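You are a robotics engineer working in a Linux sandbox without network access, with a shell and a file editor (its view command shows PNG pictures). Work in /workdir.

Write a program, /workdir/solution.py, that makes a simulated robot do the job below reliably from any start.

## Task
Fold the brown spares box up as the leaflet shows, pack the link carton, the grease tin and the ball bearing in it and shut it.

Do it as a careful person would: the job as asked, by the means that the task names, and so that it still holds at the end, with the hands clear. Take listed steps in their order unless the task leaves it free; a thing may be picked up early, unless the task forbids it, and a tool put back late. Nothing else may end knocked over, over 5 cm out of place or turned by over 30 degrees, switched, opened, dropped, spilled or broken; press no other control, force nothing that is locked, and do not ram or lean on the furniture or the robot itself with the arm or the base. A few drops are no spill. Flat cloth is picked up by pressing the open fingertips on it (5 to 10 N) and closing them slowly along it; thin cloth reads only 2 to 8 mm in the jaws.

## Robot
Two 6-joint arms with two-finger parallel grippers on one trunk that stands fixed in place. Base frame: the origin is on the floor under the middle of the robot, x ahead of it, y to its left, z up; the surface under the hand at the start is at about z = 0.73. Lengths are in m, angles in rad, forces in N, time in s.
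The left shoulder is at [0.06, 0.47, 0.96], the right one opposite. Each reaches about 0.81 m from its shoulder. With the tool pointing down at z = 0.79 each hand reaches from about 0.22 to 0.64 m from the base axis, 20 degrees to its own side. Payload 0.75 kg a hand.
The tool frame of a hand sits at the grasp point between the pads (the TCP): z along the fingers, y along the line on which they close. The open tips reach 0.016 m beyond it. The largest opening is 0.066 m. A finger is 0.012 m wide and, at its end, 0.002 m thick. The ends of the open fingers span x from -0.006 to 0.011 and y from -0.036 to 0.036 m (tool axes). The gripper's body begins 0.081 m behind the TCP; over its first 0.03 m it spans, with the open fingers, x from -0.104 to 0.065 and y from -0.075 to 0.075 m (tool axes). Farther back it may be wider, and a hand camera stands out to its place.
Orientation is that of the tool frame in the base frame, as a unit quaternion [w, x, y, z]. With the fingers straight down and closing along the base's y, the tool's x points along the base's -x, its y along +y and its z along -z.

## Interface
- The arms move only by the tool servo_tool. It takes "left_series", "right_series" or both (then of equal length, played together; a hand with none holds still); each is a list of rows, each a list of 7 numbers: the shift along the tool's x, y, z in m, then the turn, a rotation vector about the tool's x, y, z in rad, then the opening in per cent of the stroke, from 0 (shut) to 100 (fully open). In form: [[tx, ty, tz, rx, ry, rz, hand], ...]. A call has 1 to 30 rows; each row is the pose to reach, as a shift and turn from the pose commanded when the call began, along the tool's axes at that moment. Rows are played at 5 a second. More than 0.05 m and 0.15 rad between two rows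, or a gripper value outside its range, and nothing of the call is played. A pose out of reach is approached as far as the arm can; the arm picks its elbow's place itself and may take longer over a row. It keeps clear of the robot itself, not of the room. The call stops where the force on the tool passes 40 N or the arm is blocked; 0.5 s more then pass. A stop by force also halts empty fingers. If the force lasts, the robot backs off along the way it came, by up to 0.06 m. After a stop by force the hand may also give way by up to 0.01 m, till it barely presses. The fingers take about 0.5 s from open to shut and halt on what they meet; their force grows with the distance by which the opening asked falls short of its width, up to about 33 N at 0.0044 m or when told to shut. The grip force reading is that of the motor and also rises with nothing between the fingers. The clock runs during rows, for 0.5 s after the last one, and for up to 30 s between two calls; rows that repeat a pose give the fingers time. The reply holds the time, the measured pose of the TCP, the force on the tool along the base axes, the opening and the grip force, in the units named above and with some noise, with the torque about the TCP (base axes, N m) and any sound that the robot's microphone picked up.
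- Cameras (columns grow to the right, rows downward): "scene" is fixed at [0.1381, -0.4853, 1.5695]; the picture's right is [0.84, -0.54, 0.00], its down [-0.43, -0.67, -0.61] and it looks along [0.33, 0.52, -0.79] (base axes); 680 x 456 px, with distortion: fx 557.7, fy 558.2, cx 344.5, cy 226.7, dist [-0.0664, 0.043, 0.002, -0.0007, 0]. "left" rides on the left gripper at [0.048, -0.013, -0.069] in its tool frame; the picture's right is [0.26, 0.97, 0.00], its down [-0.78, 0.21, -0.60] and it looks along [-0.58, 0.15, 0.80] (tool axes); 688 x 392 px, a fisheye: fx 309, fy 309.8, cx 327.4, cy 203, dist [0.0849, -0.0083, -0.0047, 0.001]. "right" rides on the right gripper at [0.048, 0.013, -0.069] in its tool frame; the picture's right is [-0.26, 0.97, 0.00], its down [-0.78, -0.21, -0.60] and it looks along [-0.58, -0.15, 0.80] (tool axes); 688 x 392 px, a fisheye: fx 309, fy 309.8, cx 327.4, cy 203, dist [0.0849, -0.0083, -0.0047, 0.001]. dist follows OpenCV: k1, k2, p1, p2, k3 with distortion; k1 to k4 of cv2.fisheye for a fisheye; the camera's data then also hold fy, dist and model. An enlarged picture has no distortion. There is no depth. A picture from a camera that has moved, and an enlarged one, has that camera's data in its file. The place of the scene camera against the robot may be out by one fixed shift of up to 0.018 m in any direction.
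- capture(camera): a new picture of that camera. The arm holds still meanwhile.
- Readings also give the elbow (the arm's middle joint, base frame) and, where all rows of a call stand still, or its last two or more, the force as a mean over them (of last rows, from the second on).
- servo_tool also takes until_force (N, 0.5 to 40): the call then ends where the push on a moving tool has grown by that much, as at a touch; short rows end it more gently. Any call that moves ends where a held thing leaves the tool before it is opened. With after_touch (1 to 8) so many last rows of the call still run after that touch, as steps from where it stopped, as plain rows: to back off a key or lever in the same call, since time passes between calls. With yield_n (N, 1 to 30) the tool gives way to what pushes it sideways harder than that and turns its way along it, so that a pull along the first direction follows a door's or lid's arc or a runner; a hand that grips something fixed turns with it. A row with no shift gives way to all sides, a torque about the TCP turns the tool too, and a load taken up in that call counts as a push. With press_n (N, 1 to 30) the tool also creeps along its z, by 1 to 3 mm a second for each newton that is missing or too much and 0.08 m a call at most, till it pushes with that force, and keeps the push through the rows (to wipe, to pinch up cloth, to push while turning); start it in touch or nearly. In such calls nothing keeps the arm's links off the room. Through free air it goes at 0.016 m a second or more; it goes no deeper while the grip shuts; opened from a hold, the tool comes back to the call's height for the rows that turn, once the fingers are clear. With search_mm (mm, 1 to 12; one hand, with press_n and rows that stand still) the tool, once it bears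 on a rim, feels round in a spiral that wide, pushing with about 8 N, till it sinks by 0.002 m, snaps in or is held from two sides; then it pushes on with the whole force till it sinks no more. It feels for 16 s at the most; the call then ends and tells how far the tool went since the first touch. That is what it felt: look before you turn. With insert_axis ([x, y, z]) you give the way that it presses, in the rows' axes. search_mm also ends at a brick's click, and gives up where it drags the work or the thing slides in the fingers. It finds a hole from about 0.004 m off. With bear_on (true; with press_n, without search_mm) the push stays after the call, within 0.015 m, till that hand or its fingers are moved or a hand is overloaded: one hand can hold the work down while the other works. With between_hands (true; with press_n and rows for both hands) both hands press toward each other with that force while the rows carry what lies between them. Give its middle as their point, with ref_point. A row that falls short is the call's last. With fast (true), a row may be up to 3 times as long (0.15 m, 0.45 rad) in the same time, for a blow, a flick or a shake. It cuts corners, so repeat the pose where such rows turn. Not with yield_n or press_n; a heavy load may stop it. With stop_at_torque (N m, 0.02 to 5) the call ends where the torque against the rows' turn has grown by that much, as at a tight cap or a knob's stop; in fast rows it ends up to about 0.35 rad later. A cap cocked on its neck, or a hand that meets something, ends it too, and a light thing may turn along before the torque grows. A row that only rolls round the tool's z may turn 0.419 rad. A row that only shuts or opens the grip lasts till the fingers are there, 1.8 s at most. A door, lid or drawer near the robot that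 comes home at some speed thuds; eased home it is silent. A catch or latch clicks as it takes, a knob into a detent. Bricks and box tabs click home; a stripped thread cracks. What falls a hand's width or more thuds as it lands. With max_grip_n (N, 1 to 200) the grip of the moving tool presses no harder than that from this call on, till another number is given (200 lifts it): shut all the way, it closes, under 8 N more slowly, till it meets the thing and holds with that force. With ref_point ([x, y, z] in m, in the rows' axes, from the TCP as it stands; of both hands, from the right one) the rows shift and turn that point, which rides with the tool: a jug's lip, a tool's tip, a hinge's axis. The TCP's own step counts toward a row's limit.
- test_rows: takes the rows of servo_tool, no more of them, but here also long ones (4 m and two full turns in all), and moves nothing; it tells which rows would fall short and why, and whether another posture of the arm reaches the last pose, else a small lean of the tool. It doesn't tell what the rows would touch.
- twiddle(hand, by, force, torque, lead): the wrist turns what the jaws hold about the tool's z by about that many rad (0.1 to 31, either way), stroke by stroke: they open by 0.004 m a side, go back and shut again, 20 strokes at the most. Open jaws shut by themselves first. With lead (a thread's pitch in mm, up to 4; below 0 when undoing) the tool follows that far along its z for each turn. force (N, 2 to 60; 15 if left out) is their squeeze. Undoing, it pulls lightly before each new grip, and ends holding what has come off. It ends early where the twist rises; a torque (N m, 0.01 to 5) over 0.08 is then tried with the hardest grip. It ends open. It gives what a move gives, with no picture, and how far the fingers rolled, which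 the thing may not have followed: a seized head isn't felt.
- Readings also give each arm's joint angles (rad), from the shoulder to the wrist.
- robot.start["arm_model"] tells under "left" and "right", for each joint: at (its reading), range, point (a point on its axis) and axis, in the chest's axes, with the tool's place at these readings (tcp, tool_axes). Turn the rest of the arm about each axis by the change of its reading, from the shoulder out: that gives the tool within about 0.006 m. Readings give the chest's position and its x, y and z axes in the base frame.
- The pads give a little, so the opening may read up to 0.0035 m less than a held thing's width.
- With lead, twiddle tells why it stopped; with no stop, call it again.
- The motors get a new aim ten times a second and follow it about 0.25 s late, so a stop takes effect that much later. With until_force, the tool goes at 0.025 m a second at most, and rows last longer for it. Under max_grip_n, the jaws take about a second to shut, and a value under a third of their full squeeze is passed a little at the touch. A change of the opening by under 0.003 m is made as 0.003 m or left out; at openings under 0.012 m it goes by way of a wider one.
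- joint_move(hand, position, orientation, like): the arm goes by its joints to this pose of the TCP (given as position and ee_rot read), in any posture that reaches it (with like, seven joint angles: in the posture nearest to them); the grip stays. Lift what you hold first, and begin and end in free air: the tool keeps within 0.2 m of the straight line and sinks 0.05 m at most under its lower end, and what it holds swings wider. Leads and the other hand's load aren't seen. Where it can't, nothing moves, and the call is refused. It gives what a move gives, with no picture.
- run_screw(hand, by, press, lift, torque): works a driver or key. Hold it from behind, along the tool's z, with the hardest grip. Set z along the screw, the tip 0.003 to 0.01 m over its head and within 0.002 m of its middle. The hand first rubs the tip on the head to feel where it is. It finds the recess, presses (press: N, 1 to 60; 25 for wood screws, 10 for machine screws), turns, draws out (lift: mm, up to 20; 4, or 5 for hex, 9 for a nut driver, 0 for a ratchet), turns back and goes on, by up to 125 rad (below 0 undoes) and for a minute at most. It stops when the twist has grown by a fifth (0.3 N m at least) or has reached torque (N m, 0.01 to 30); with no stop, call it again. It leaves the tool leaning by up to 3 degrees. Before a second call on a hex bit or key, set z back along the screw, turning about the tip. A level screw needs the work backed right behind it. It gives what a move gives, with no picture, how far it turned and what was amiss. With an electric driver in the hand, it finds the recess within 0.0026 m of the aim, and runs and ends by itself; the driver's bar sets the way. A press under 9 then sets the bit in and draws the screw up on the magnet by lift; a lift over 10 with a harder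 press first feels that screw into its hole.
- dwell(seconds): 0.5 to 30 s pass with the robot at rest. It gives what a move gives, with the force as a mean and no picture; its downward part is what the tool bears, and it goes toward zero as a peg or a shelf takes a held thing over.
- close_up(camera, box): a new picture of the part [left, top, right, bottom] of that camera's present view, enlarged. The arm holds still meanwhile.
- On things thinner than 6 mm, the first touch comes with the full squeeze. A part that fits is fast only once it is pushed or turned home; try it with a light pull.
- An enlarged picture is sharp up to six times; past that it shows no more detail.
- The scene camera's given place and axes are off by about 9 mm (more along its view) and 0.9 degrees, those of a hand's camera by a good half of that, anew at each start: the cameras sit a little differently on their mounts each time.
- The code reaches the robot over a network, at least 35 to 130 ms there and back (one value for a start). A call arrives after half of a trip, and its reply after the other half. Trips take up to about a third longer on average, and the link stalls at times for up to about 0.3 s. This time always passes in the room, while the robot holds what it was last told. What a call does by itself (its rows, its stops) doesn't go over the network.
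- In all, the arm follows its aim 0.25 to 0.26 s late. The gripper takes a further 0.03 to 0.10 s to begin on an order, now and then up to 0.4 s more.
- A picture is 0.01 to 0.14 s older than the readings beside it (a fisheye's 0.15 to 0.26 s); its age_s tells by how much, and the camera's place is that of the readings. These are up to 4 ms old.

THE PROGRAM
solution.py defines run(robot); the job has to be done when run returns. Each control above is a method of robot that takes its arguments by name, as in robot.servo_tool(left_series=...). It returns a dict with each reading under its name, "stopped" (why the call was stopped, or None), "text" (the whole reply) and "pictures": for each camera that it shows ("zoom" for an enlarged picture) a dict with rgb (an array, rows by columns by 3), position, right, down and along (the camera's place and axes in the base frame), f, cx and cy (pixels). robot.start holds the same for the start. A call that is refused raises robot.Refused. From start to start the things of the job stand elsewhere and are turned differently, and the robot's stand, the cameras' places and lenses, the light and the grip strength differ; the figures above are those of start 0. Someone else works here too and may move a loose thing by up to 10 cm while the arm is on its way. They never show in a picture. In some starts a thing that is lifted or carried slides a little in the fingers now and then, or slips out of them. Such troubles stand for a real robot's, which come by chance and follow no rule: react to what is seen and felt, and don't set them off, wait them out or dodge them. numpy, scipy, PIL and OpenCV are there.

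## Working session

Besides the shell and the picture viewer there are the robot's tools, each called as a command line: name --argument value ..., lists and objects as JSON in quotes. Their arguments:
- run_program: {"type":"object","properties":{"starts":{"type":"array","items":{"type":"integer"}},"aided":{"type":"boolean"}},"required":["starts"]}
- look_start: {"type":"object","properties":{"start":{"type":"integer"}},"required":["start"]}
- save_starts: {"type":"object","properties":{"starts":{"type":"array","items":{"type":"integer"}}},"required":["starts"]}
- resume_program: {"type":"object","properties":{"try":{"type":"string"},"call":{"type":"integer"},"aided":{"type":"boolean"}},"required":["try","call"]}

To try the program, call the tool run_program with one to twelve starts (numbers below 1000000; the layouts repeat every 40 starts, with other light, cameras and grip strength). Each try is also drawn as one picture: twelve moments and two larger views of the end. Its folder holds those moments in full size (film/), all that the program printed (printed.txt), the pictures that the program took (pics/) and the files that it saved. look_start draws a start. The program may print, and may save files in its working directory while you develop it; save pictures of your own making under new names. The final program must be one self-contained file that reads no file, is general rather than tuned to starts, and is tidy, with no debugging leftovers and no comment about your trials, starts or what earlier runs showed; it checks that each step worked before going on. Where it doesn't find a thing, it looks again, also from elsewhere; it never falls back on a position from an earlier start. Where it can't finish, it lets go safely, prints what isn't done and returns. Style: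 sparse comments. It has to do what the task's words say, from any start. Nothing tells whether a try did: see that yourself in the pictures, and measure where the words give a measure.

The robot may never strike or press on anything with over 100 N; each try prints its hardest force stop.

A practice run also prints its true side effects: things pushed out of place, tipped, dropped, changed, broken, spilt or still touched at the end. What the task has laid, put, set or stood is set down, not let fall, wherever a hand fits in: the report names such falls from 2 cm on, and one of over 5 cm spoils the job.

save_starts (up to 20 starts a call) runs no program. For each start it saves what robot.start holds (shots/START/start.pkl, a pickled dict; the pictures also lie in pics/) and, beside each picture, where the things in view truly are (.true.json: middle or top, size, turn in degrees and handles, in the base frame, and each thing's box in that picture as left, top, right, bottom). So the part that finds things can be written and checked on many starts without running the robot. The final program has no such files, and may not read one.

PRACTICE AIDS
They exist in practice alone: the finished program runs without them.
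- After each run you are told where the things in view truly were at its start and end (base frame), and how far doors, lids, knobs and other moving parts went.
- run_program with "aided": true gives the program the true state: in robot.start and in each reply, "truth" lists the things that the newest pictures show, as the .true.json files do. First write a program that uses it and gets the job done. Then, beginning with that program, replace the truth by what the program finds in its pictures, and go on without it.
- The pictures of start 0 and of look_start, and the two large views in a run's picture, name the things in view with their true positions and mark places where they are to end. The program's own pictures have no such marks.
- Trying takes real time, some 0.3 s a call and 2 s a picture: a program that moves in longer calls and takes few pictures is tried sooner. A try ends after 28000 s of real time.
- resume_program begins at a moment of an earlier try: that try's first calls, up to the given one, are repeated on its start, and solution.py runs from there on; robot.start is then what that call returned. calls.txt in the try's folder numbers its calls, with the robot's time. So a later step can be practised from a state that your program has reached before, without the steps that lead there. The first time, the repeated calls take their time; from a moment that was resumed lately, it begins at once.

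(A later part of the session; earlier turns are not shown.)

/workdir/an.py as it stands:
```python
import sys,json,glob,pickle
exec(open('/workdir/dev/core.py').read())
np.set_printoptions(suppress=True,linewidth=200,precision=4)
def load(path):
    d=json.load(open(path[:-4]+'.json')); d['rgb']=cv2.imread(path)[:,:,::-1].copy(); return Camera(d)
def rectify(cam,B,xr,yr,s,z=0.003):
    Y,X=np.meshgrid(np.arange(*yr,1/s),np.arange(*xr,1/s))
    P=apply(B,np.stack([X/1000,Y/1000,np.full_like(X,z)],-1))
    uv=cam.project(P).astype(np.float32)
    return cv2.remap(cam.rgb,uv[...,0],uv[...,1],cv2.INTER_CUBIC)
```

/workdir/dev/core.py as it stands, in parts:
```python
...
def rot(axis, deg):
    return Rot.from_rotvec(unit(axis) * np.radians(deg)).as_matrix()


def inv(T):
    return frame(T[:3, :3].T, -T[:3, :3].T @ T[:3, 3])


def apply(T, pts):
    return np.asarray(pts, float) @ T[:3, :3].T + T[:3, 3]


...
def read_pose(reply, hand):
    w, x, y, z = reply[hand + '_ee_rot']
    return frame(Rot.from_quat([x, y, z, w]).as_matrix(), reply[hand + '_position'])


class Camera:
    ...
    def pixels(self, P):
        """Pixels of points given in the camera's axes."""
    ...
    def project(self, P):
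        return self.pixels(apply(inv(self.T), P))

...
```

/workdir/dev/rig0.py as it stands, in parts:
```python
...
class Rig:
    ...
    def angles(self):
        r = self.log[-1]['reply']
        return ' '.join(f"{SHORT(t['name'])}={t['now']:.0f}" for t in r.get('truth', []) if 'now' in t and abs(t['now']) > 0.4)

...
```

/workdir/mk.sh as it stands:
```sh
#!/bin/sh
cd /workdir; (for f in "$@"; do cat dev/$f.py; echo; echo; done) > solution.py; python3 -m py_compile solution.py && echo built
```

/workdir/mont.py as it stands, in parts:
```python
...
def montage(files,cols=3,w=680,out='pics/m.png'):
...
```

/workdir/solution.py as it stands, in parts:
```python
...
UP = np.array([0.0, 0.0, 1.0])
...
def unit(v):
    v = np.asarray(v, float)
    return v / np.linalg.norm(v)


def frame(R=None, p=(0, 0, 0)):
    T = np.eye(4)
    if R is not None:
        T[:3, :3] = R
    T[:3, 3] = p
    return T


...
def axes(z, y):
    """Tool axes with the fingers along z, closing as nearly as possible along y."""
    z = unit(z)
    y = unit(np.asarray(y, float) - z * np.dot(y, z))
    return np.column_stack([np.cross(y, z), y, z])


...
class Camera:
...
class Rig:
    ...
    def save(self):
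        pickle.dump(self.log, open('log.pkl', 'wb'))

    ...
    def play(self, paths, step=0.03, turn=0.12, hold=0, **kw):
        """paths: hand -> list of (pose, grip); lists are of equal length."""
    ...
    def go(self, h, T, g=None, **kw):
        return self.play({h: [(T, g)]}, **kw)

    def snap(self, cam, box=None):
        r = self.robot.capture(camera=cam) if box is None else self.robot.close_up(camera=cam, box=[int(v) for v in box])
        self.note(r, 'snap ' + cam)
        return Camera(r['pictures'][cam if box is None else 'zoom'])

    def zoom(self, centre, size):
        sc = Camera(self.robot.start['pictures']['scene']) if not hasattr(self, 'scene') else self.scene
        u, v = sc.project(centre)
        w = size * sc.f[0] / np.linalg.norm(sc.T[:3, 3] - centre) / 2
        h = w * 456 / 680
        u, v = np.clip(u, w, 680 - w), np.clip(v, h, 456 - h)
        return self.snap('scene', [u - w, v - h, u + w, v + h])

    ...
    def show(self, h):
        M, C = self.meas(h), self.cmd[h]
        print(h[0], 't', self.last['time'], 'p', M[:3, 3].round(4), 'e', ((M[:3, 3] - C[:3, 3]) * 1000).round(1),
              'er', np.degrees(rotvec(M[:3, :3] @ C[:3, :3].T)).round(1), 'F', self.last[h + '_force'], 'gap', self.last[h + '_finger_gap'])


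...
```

View /workdir/pics/m.png

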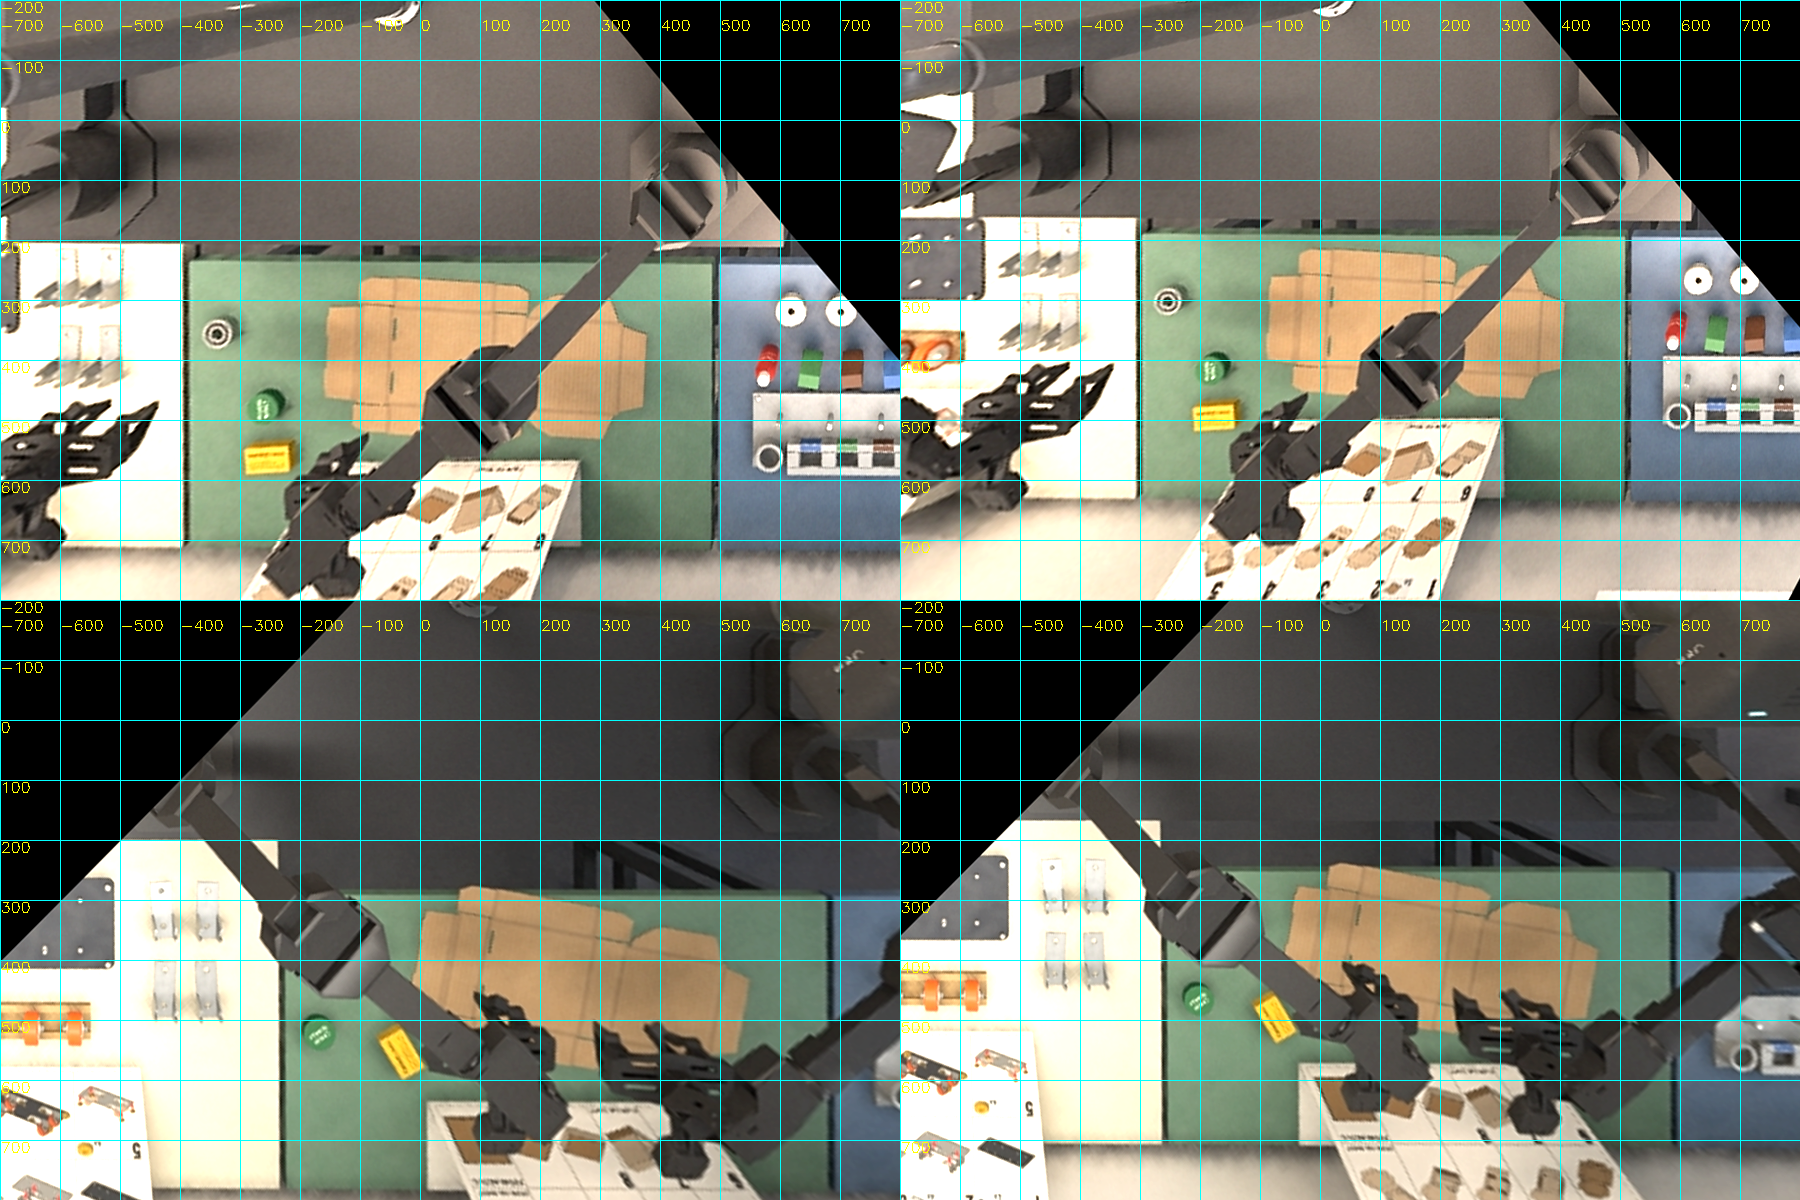

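```bash
cd /workdir
cat > dev/e2.py <<'EOF'
def run(robot):
    np.set_printoptions(suppress=True, linewidth=200)
    g = Rig(robot)
    sc = Camera(robot.start['pictures']['scene'])
    down = axes([0, 0, -1], [0, 1, 0])
    g.play({'right': [(frame(down, [0.25, -0.55, 1.0]), 100)], 'left': [(frame(down, [0.3, 0.15, 0.9]), 100)]})
    for gr in (100, 75, 50, 25, 0):
        g.play({h: [(g.cmd[h], gr)] for h in g.cmd}, hold=3)
        g.snap('left'); g.snap('right')
    P = np.array([0.42, 0.02, 0.95])
    v = unit(P - sc.T[:3, 3])
    z = unit(np.cross(v, UP)); 
    if z[0] < 0: z = -z
    for y, gr in ((np.cross(z, -v), 100), (np.cross(z, -v), 0), (v, 0)):
        if np.dot(y, [0.5, 0.8, 0]) < 0: y = -y
        g.go('left', frame(axes(z, y), P), gr, hold=3); g.show('left')
        g.zoom(P - 0.03 * z, 0.18); g.zoom(P - 0.09 * z, 0.42)
    g.save()
EOF
./mk.sh core rig0 e2
```

```text
built
```

run_program --starts '[0]'

```text
start 0: the program ran to its end; ended at 22 s after 25 calls; force stops 0; side effects: none; picture: runs/006_start0/film.png
truly, at the start (base frame, m): brown spares box middle [0.383, 0.051, 0.731], turned 5.0 degrees; link carton middle [0.605, -0.185, 0.739], turned -106.0 degrees; brown spares box inside top [0.383, 0.053, 0.733], turned 5.0 degrees; grease tin middle [0.434, -0.265, 0.739], turned 164.0 degrees; ball bearing middle [0.607, -0.281, 0.739], turned -152.0 degrees; brown spares box inner wall middle [0.398, -0.116, 0.731], turned to -0.0 degrees (shut 90.0, open 0.0); brown spares box left side middle [0.277, 0.042, 0.731], turned to 0.0 degrees (shut 90.0, open 0.0); wheel fork middle [0.404, -0.489, 0.751], turned -88.0 degrees; brown spares box wall top middle [0.395, -0.088, 0.731], turned to -0.0 degrees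 (shut 90.0, open 0.0); brown spares box left front ear middle [0.287, -0.07, 0.731], turned to -0.0 degrees (shut 90.0, open 0.0); brown spares box left back ear middle [0.268, 0.153, 0.731], turned to 0.0 degrees (shut 90.0, open 0.0); wheel fork middle [0.274, -0.487, 0.751], turned -92.0 degrees; brown spares box front wall middle [0.393, -0.06, 0.731], turned to -0.0 degrees (shut 90.0, open 0.0); brown spares box back wall middle [0.374, 0.163, 0.731], turned to -0.0 degrees (shut 90.0, open 0.0); brown spares box right front ear middle [0.499, -0.052, 0.731], turned to -0.0 degrees (shut 90.0, open 0.0); brown spares box right side middle [0.49, 0.06, 0.731], turned to 0.0 degrees (shut 90.0, open 0.0)
truly, at the end (base frame, m): brown spares box middle [0.383, 0.051, 0.731], turned 5.0 degrees; link carton middle [0.605, -0.185, 0.739], turned -106.0 degrees; brown spares box inside top [0.383, 0.053, 0.733], turned 5.0 degrees; grease tin middle [0.434, -0.265, 0.739], turned 164.0 degrees; ball bearing middle [0.607, -0.281, 0.739], turned -152.0 degrees; brown spares box front wall middle [0.393, -0.06, 0.731], turned to -0.0 degrees (shut 90.0, open 0.0); brown spares box right side middle [0.49, 0.06, 0.731], turned to 0.0 degrees (shut 90.0, open 0.0); brown spares box wall top middle [0.395, -0.088, 0.731], turned to -0.0 degrees (shut 90.0, open 0.0); brown spares box right front ear middle [0.499, -0.052, 0.731], turned to -0.0 degrees (shut 90.0, open 0.0); brown spares box inner wall middle [0.398, -0.116, 0.731], turned to -0.0 degrees (shut 90.0, open 0.0); brown spares box left side middle [0.277, 0.042, 0.731], turned to 0.0 degrees (shut 90.0, open 0.0); wheel fork middle [0.274, -0.561, 0.751], turned -87.0 degrees; brown spares box left front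 ear middle [0.287, -0.07, 0.731], turned to -0.0 degrees (shut 90.0, open 0.0); box leaflet middle [0.65, 0.083, 0.873], turned -91.0 degrees; brown spares box back wall middle [0.374, 0.163, 0.731], turned to -0.0 degrees (shut 90.0, open 0.0); wheel fork middle [0.274, -0.487, 0.751], turned -92.0 degrees
truly, parts that move: brown spares box inner wall turns from 90 (shut) to 0 (open) degrees: -0 at the start, -0 to -0 on the way, -0 at the end; brown spares box left side turns from 90 (shut) to 0 (open) degrees: 0 at the start, 0 to 0 on the way, 0 at the end; brown spares box wall top turns from 90 (shut) to 0 (open) degrees: -0 at the start, -0 to -0 on the way, -0 at the end; brown spares box left front ear turns from 90 (shut) to 0 (open) degrees: -0 at the start, -0 to -0 on the way, -0 at the end; brown spares box left back ear turns from 90 (shut) to 0 (open) degrees: 0 at the start, 0 to 0 on the way, 0 at the end; brown spares box front wall turns from 90 (shut) to 0 (open) degrees: -0 at the start, -0 to -0 on the way, -0 at the end; brown spares box back wall turns from 90 (shut) to 0 (open) degrees: -0 at the start, -0 to -0 on the way, -0 at the end; brown spares box right front ear turns from 90 (shut) to 0 (open) degrees: -0 at the start, -0 to -0 on the way, -0 at the end
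l t 16.1 p [0.4182 0.0213 0.9515] e [-1.8  1.3  1.5] er [ 0.2  0.2 -0.1] F [-0.9, 2.2, 1.9] gap 0.0657
l t 18.5 p [0.4182 0.0206 0.9521] e [-1.8  0.6  2.1] er [ 0.2  0.1 -0.2] F [-1.2, 2.7, 1.1] gap 0.0
l t 21.6 p [0.4203 0.0227 0.951 ] e [0.3 2.7 1. ] er [ 24.3 -12.7   0.6] F [-1.7, 2.9, 1.3] gap 0.0
```

```bash
cd /workdir; python3 mont.py - 0,2,4,1,3,5 3 680 zoom; python3 -c "
import json,glob
for f in sorted(glob.glob(sorted(glob.glob('runs/*'))[-1]+'/pics/*zoom.json')): print(f,json.load(open(f))['f'])"
```

```text
runs/006_start0/pics/020_zoom.json 3159.4
runs/006_start0/pics/021_zoom.json 1363.0
runs/006_start0/pics/024_zoom.json 3159.4
runs/006_start0/pics/025_zoom.json 1363.0
runs/006_start0/pics/028_zoom.json 3159.4
runs/006_start0/pics/029_zoom.json 1363.0
```

View /workdir/pics/m.png

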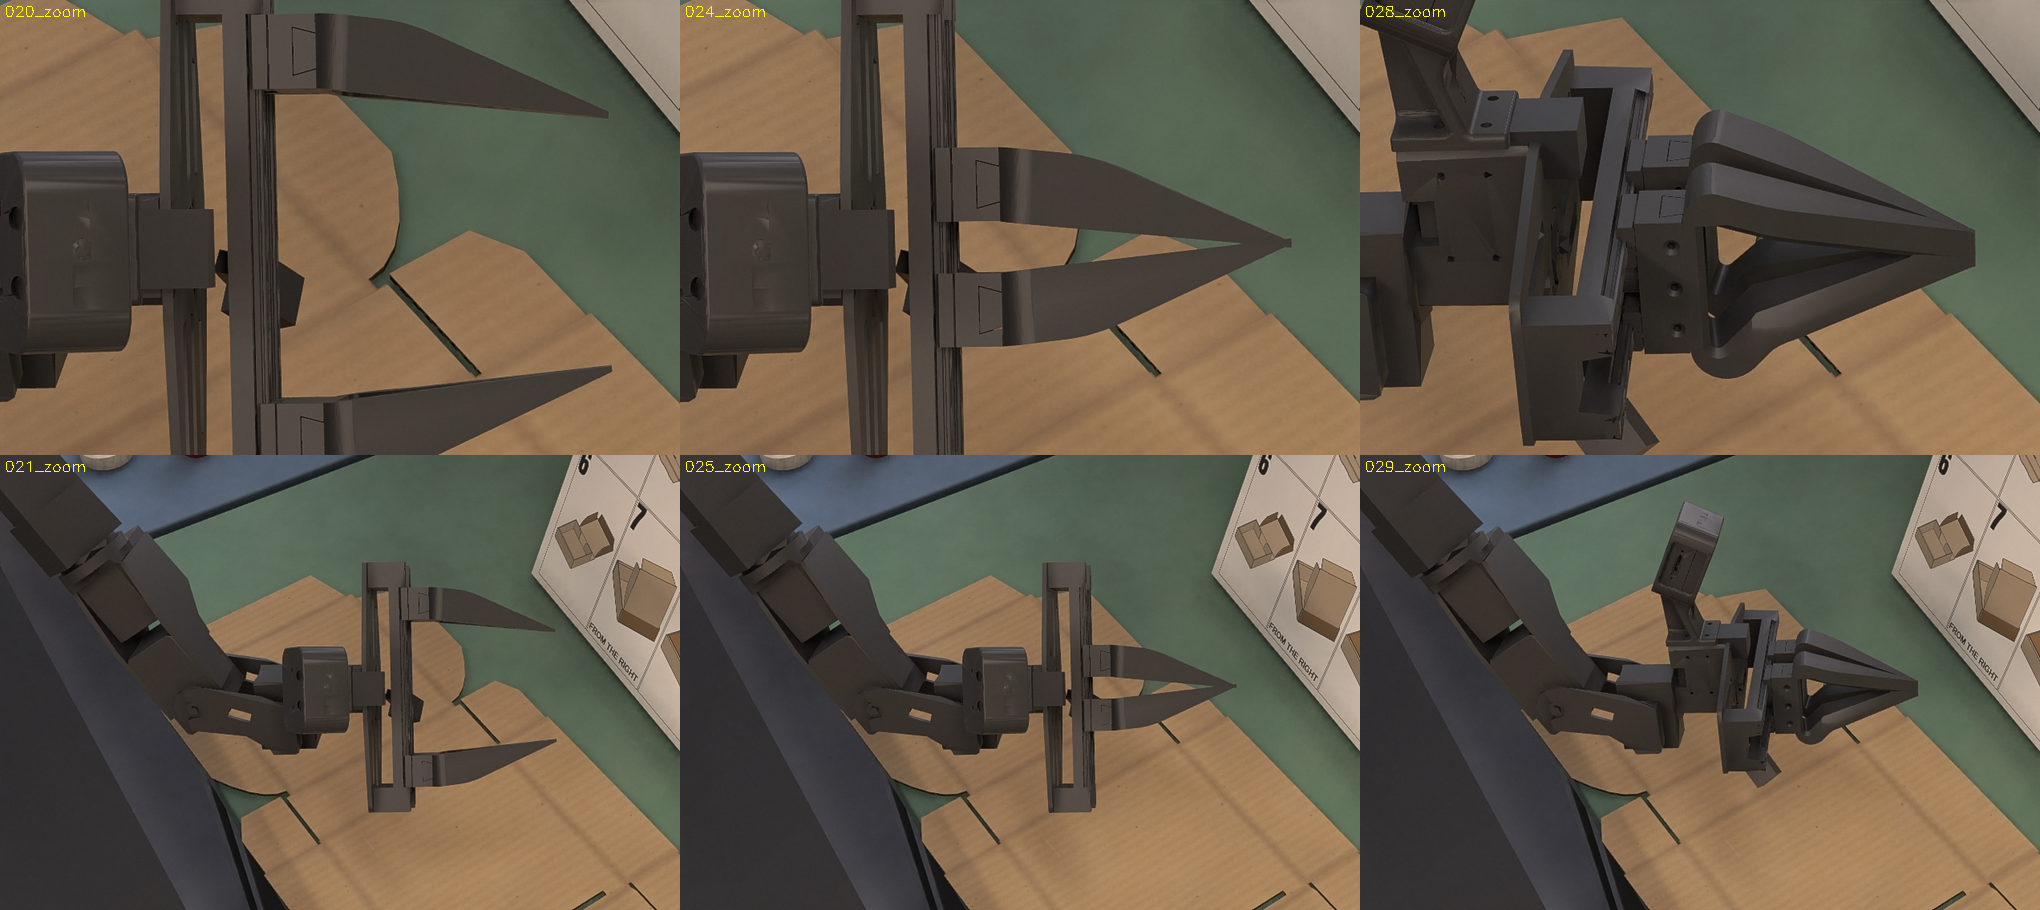

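```bash
cd /workdir; python3 -c "
exec(open('an.py').read())
import mont
out=[]
fs=[f'shots/{s}/pics/000_left.png' for s in (0,1,2,3)]+sorted(glob.glob('runs/006_start0/pics/0[01]*_left.png'))[1:]
for f in fs:
    c=load(f)
    I=cv2.resize(cv2.convertScaleAbs(c.rgb[50:290,170:530,::-1],alpha=1.8),None,fx=1.85,fy=1.85)
    out.append(I)
mont.montage(out,3,666)
s=pickle.load(open('shots/0/start.pkl','rb'))
for h in ('left','right'):
    c=Camera(s['pictures'][h]); M=read_pose(s,h); E=inv(M)@c.T; print(E)
    print(c.project(apply(M,[[x,y,0.016] for y in(-0.034,0.034) for x in (-0.002,0.008)])))
print([ (pickle.load(open(f'shots/{i}/start.pkl','rb'))['pictures']['left']['cx']) for i in range(5)])
"
```

```text
[[ 0.2561 -0.7764 -0.5758  0.048 ]
 [ 0.9667  0.205   0.1534 -0.0115]
 [-0.001  -0.5959  0.803  -0.0708]
 [ 0.      0.      0.      1.    ]]
[[219.0217 148.077 ]
 [221.5588 119.4223]
 [416.5324 192.7049]
 [428.5334 168.7971]]
[[-0.2573 -0.7757 -0.5762  0.0473]
 [ 0.9663 -0.2063 -0.1538  0.0125]
 [ 0.0005 -0.5964  0.8027 -0.0694]
 [ 0.      0.      0.      1.    ]]
[[234.0319 194.016 ]
 [221.6627 169.928 ]
 [433.837  148.4945]
 [431.1156 119.4002]]
[327.4, 327.4, 327.4, 327.4, 327.4]
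```

View /workdir/pics/m.png

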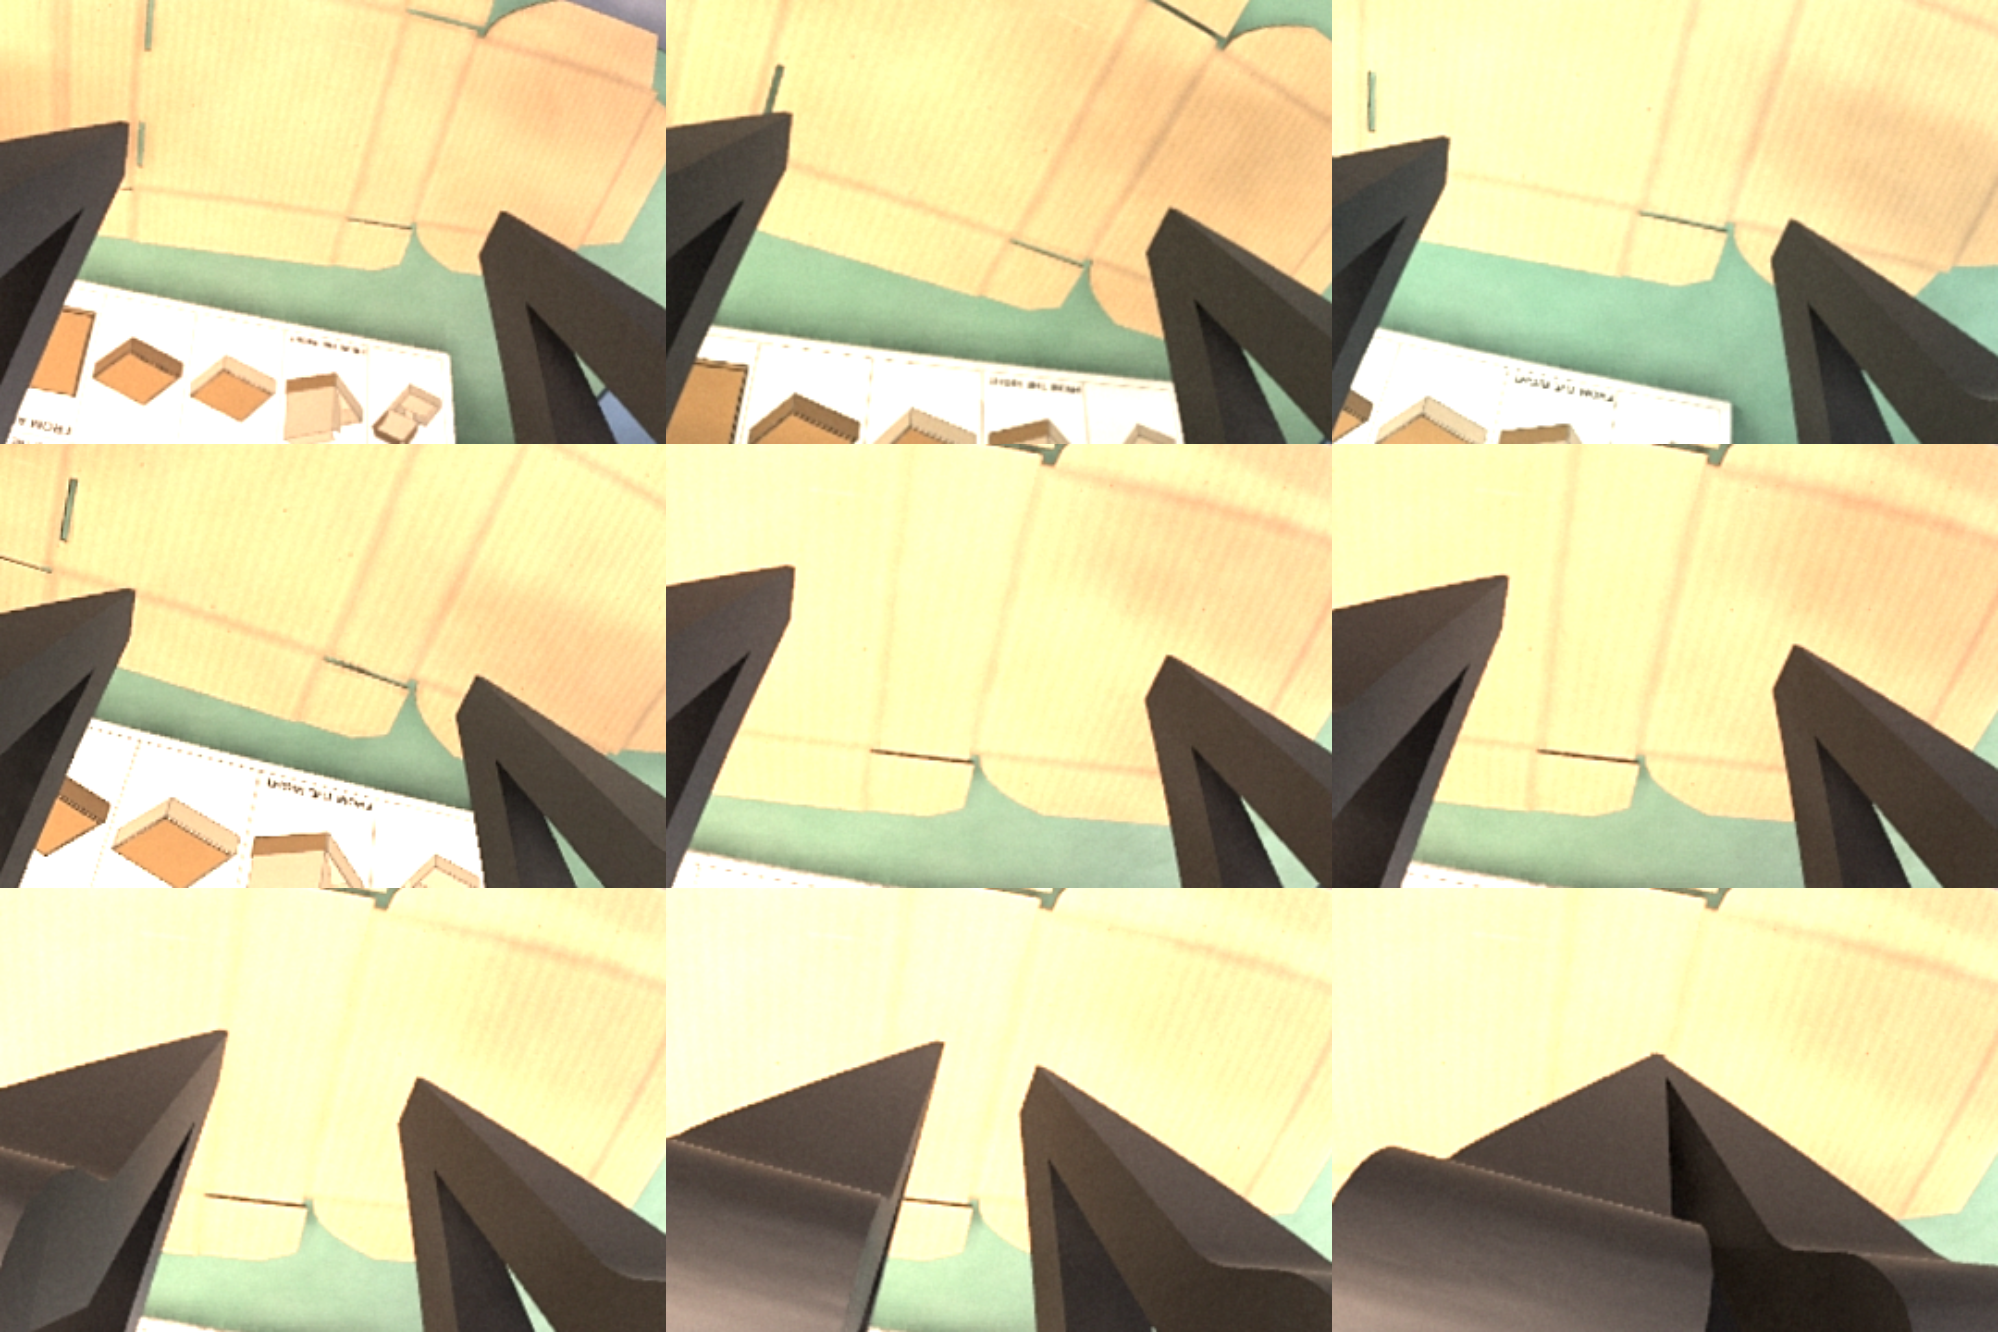

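```bash
cd /workdir; cat > fit_finger.py <<'EOF'
exec(open('an.py').read())
from scipy.optimize import least_squares
from scipy.ndimage import map_coordinates, gaussian_filter
Es={'left':[],'right':[]}
data=[]
for i in range(40):
    s=pickle.load(open(f'shots/{i}/start.pkl','rb'))
    for h in Es:
        c=Camera(s['pictures'][h]); E=inv(read_pose(s,h))@c.T; Es[h].append(E); data.append((h,c,0.066,2*i+(h=='right')))
NOM={}
for h in Es:
    E=np.array(Es[h]); R=Rot.from_matrix(E[:,:3,:3]); print(h,E[:,:3,3].mean(0),E[:,:3,3].std(0),np.degrees((R*R.mean().inv()).as_rotvec().std(0))); print(R.mean().as_matrix())
    NOM[h]=frame(R.mean().as_matrix(),E[:,:3,3].mean(0))
L=pickle.load(open('runs/006_start0/log.pkl','rb'))
fs=sorted(glob.glob('runs/006_start0/pics/0[01]*_[lr]*.png'))[2:]
sn=[l for l in L if l['tag'] in('snap left','snap right')]
for f,l in zip(fs,sn):
    h=l['tag'][5:]; gap=l['last'][h+'_finger_gap']
    if gap>0.02 and h=='left': data.append((h,load(f),gap,0)); print(f,gap)
# m: xhi,xlo,yout,yin,sx_out,sy_out,sx_in,sy_in
m0=np.array([8.5,-1.5,1,-1,0.42,0.4,-0.42,0.1])
def lines(m,gap):
    out=[]
    for sg in(-1,1):
        g=gap*500
        a=np.array([m[0],g+m[2],16]); b=np.array([m[0],g+m[3],16]); c=np.array([m[1],g+m[3],16])
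        S=np.array([1,sg,1])/1000
        out+= [((a+40*np.array([m[4],m[5],-1]))*S,a*S,sg),(b*S,c*S,sg),(c*S,(c+40*np.array([m[6],m[7],-1]))*S,sg)]
    return out
t=np.linspace(0.15,0.85,9)
def proj(h,c,gap,m,d):
    E=NOM[h]@frame(Rot.from_rotvec(d[3:]).as_matrix()); E[:3,3]+=d[:3]/1000
    P=[];N=[]
    for a,b,sg in lines(m,gap):
        p=a+(b-a)*t[:,None]; u=c.pixels(apply(inv(E),p)); v=c.pixels(apply(inv(E),p+(b-a)*0.01))-u; v/=np.linalg.norm(v,axis=1)[:,None]
        P.append(u);N.append(np.c_[-v[:,1],v[:,0]]*sg)
    return np.vstack(P),np.vstack(N)
G=[gaussian_filter(np.sqrt(c.rgb.astype(float).mean(2)),0.5) for h,c,_,_ in data]
def meas(k,m,d,rng):
    h,c,gap,_=data[k]; P,N=proj(h,c,gap,m,d); s=np.linspace(-rng,rng,81); uv=P[:,None]+s[None,:,None]*N[:,None]
    pr=map_coordinates(c.rgb.astype(float).mean(2),[uv[...,1],uv[...,0]],order=3,mode='nearest'); g=np.gradient(pr,axis=1); j=g.argmax(1)
    return uv[np.arange(len(j)),j],(pr[:,-1]-pr[:,0]>35)&(j>0)&(j<80)
D=np.zeros((80,6)); m=m0.copy(); D[0::2,1]=0
def res(k,m,d,M):
    h,c,gap,_=data[k]; P,N=proj(h,c,gap,m,d); return ((M[0]-P)*N).sum(1)*M[1]
for rng in (30,14,7,4,3,3):
    M=[meas(k,m,D[data[k][3]],rng) for k in range(len(data))]
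    from scipy.sparse import lil_matrix
    sp=lil_matrix((54*len(data)+480,488))
    for k in range(len(data)):
        sp[54*k:54*k+54,:8]=1; j=data[k][3]; sp[54*k:54*k+54,8+6*j:14+6*j]=1
    for j in range(480): sp[54*len(data)+j,8+j]=1
    w=np.tile([0.2,0.2,0.2,60,60,60],80)*(1 if rng<10 else 4)
    z=least_squares(lambda z:np.concatenate([res(k,z[:8],z[8:].reshape(80,6)[data[k][3]],M[k]) for k in range(len(data))]+[z[8:]*w]),np.r_[m,D.ravel()],jac_sparsity=sp,loss='soft_l1',f_scale=0.5,x_scale='jac',max_nfev=12)
    m=z.x[:8];D=z.x[8:].reshape(80,6)
    r=z.fun[:54*len(data)]; print(rng,m.round(3),(r!=0).mean(),np.median(abs(r[r!=0])))
for o in(0,1): print(D[o::2].mean(0),D[o::2].std(0))
print(D[:2])
EOF
time python3 fit_finger.py
```

```text
left [ 0.0477 -0.0125 -0.0704] [0.0007 0.0006 0.0004] [0.0709 0.0599 0.0683]
[[ 0.2566 -0.7755 -0.5768]
 [ 0.9665  0.2059  0.153 ]
 [ 0.0001 -0.5968  0.8024]]
right [ 0.0477  0.0126 -0.0693] [0.0003 0.0004 0.0002] [0.0791 0.056  0.0694]
[[-0.2563 -0.7755 -0.577 ]
 [ 0.9666 -0.2058 -0.1527]
 [-0.0003 -0.5968  0.8024]]
runs/006_start0/pics/003_left.png 0.066
runs/006_start0/pics/007_left.png 0.0502
runs/006_start0/pics/010_left.png 0.033
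30 [ 8.12  -0.726 -2.861 -0.777  0.391  0.191 -0.393  0.111] 0.8237394020526551 2.422540182248376
14 [ 8.353 -0.527 -0.989 -0.746  0.367  0.138 -0.386  0.109] 0.928157072735386 0.852708592332771
7 [ 8.479 -0.601  1.551 -0.723  0.311  0.143 -0.353  0.093] 0.9040606871932173 0.29912243420178874
4 [ 8.476 -0.6    1.578 -0.724  0.31   0.144 -0.352  0.092] 0.9076305220883534 0.3066724151714953
3 [ 8.308 -1.436  2.008 -0.159  0.216  0.38  -0.349  0.093] 0.9074074074074074 0.13565369658339835
3 [ 8.196 -1.527  2.106 -0.142  0.213  0.394 -0.349  0.093] 0.9236947791164659 0.1395865880370878
[ 0.6988  0.0794 -0.1675 -0.      0.0007  0.0002] [3.529  3.2976 4.0033 0.0056 0.0056 0.0053]
[ 0.1508  0.657  -0.6956 -0.0005  0.0011  0.0022] [3.7497 2.3251 4.5592 0.0048 0.0043 0.0061]
[[-1.0031 -2.9186 -0.3832 -0.0067 -0.0072  0.009 ]
 [ 3.4517  4.5028  3.8977 -0.0009 -0.002  -0.0027]]
real	0m42.991s
user	0m42.413s
sys	0m0.554s
```

```bash
cd /workdir
cat > dev/model.py <<'EOF'
TABLE = 0.73
CARD = 3.0


def card_panels():
    """Panels of the blank in mm: parent, hinge point, hinge axis, outline, and which of its edges are cut."""
    P = {
        'base': (None, (0, 0), (1, 0), [(-81.5, -86.6), (81.5, -86.6), (81.5, 86.6), (-81.5, 86.6)], []),
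        'front': ('base', (0, -86.6), (-1, 0), [(-82, -136.6), (82, -136.6), (82, -86.6), (-82, -86.6)], [1, 3]),
        'top': ('front', (0, -136.6), (-1, 0), [(-78.5, -143.3), (78.5, -143.3), (78.5, -136.6), (-78.5, -136.6)], []),
        'inner': ('top', (0, -143.3), (-1, 0),
                  [(-75.7, -190), (-62, -190), (-60, -192.9), (-29, -192.9), (-27, -190), (27, -190), (29, -192.9),
                   (60, -192.9), (62, -190), (75.7, -190), (78.3, -143.3), (-78.3, -143.3)], [2, 4, 6, 9, 11]),
        'back': ('base', (0, 86.6), (1, 0), [(-81.5, 86.6), (81.5, 86.6), (81.5, 136.7), (-81.5, 136.7)], [1, 3]),
        'lid': ('back', (0, 136.7), (1, 0), [(-77, 136.7), (77, 136.7), (77, 300), (-77, 300)], []),
        'flap': ('lid', (0, 300), (1, 0), [(-71.5, 300), (71.5, 300), (60.3, 340), (-60.3, 340)], [1, 2, 3]),
    }
    half = {
        'side': ('base', (81.5, 0), (0, -1), [(81.5, -83.2), (131.6, -83.2), (131.6, 83.2), (81.5, 83.2)], [1]),
        'fear': ('side', (0, -83.2), (-1, 0), [(83.5, -141.8), (119.5, -141.8), (129.6, -121), (129.6, -83.2), (83.5, -83.2)], [0, 1, 2]),
        'bear': ('side', (0, 83.2), (1, 0), [(84.5, 83.2), (129.5, 83.2), (129.5, 120.7), (119.5, 141.1), (84.5, 141.1)], [1, 2, 3]),
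        'wing': ('lid', (77, 0), (0, -1), [(77, 142.6), (89.9, 147.5), (101.7, 159.6), (109.9, 172.2), (118.6, 189.4),
                                           (118.6, 276), (77, 292.3)], [0, 1, 2, 3, 4, 5]),
    }
    for name, (parent, at, axis, outline, cut) in half.items():
        for s in '+-':
            k = 1 if s == '+' else -1
            P[name + s] = (parent + s if parent in half else parent, (k * at[0], at[1]), (axis[0], k * axis[1]),
                           [(k * x, y) for x, y in outline], cut)
    return P


PANELS = card_panels()
SLOTS = [[(k * 26.3, -81.2), (k * 63, -81.2), (k * 63, -76.4), (k * 26.3, -76.4)] for k in (1, -1)]


def panel_frames(angles):
    """For each panel, the transform from its place in the flat blank to the box frame (m)."""
    F = {}
    for name, (parent, at, axis, _, _) in PANELS.items():
        if parent is None:
            F[name] = np.eye(4)
            continue
        a = angles.get(name, 0.0)
        if a:
            p = np.array([*at, CARD / 2]) / 1000
            R = rot([*axis, 0], a)
            F[name] = F[parent] @ frame(R, p - R @ p)
        else:
            F[name] = F[parent]
    return F


def on_panel(name, x, y, angles, z=CARD / 2):
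    return apply(panel_frames(angles)[name], np.array([x, y, z]) / 1000)


def edge_samples(spacing=6.0):
    """Points along the cut edges: panel name, place and outward normal in the flat blank."""
    out = []
    loops = [(n, p[3], p[4], 1) for n, p in PANELS.items()] + [('base', s, [0, 1, 2, 3], -1) for s in SLOTS]
    for name, outline, cut, sense in loops:
        V = np.array(outline, float)
        area = np.sum(V[:, 0] * np.roll(V[:, 1], -1) - V[:, 1] * np.roll(V[:, 0], -1))
        for i in cut:
            a, b = V[i], V[(i + 1) % len(V)]
            length = np.linalg.norm(b - a)
            n = np.array([b[1] - a[1], a[0] - b[0]]) / length * np.sign(area) * sense
            m = max(1, int(round(length / spacing)))
            out += [(name, a + (b - a) * (k + 0.5) / m, n, sense < 0) for k in range(m)]
    return (np.array([o[0] for o in out]), np.array([o[1] for o in out]), np.array([o[2] for o in out]),
            np.array([o[3] for o in out]))
EOF
python3 -c "
exec(open('an.py').read()); exec(open('dev/model.py').read())
S={k:[] for k in 'scene left right'.split()}
for i in range(40):
    s=pickle.load(open(f'shots/{i}/start.pkl','rb'))
    for k in S:
        im=cv2.blur(s['pictures'][k]['rgb'],(3,3)).astype(float)+2
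        a=np.log(im[...,0]/im[...,1]); b=np.log(im[...,2]/im[...,1]); v=im.mean(2)
        br=(a>0.13)&(b<-0.2)&(v>50); gr=(a<-0.1)&(b<0.02)&(v>40)
        row=[np.median(q[m]) for m in (br,gr) for q in (a,b,v)]
        if k!='scene':
            m=np.zeros_like(br); m[215:235,90:150]=1 
            if k=='right': m=m[:,::-1]
            row+=[np.median(q[m]) for q in (a,b,v)]
        S[k].append(row)
for k in S: print(k); print(np.min(S[k],0).round(2)); print(np.median(S[k],0).round(2)); print(np.max(S[k],0).round(2))
"
```

```text
scene
[ 0.15 -0.38 86.   -0.25 -0.26 69.  ]
[  0.21  -0.33 113.17  -0.19  -0.2   88.33]
[  0.27  -0.26 155.67  -0.14  -0.14 125.33]
left
[  0.13  -0.44 116.67  -0.25  -0.56  91.67  -0.07  -0.22  28.33]
[  0.19  -0.31 146.17  -0.18  -0.18 119.83   0.04  -0.05  41.83]
[  0.35  -0.25 197.67  -0.11  -0.12 163.33   0.23   0.06  66.33]
right
[ 0.16 -0.48 90.33 -0.23 -0.3  80.33  0.   -0.25 23.  ]
[  0.21  -0.34 125.5   -0.17  -0.21 109.     0.08  -0.14  38.67]
[  0.29  -0.23 151.    -0.11  -0.12 146.67   0.19  -0.04 124.  ]
```

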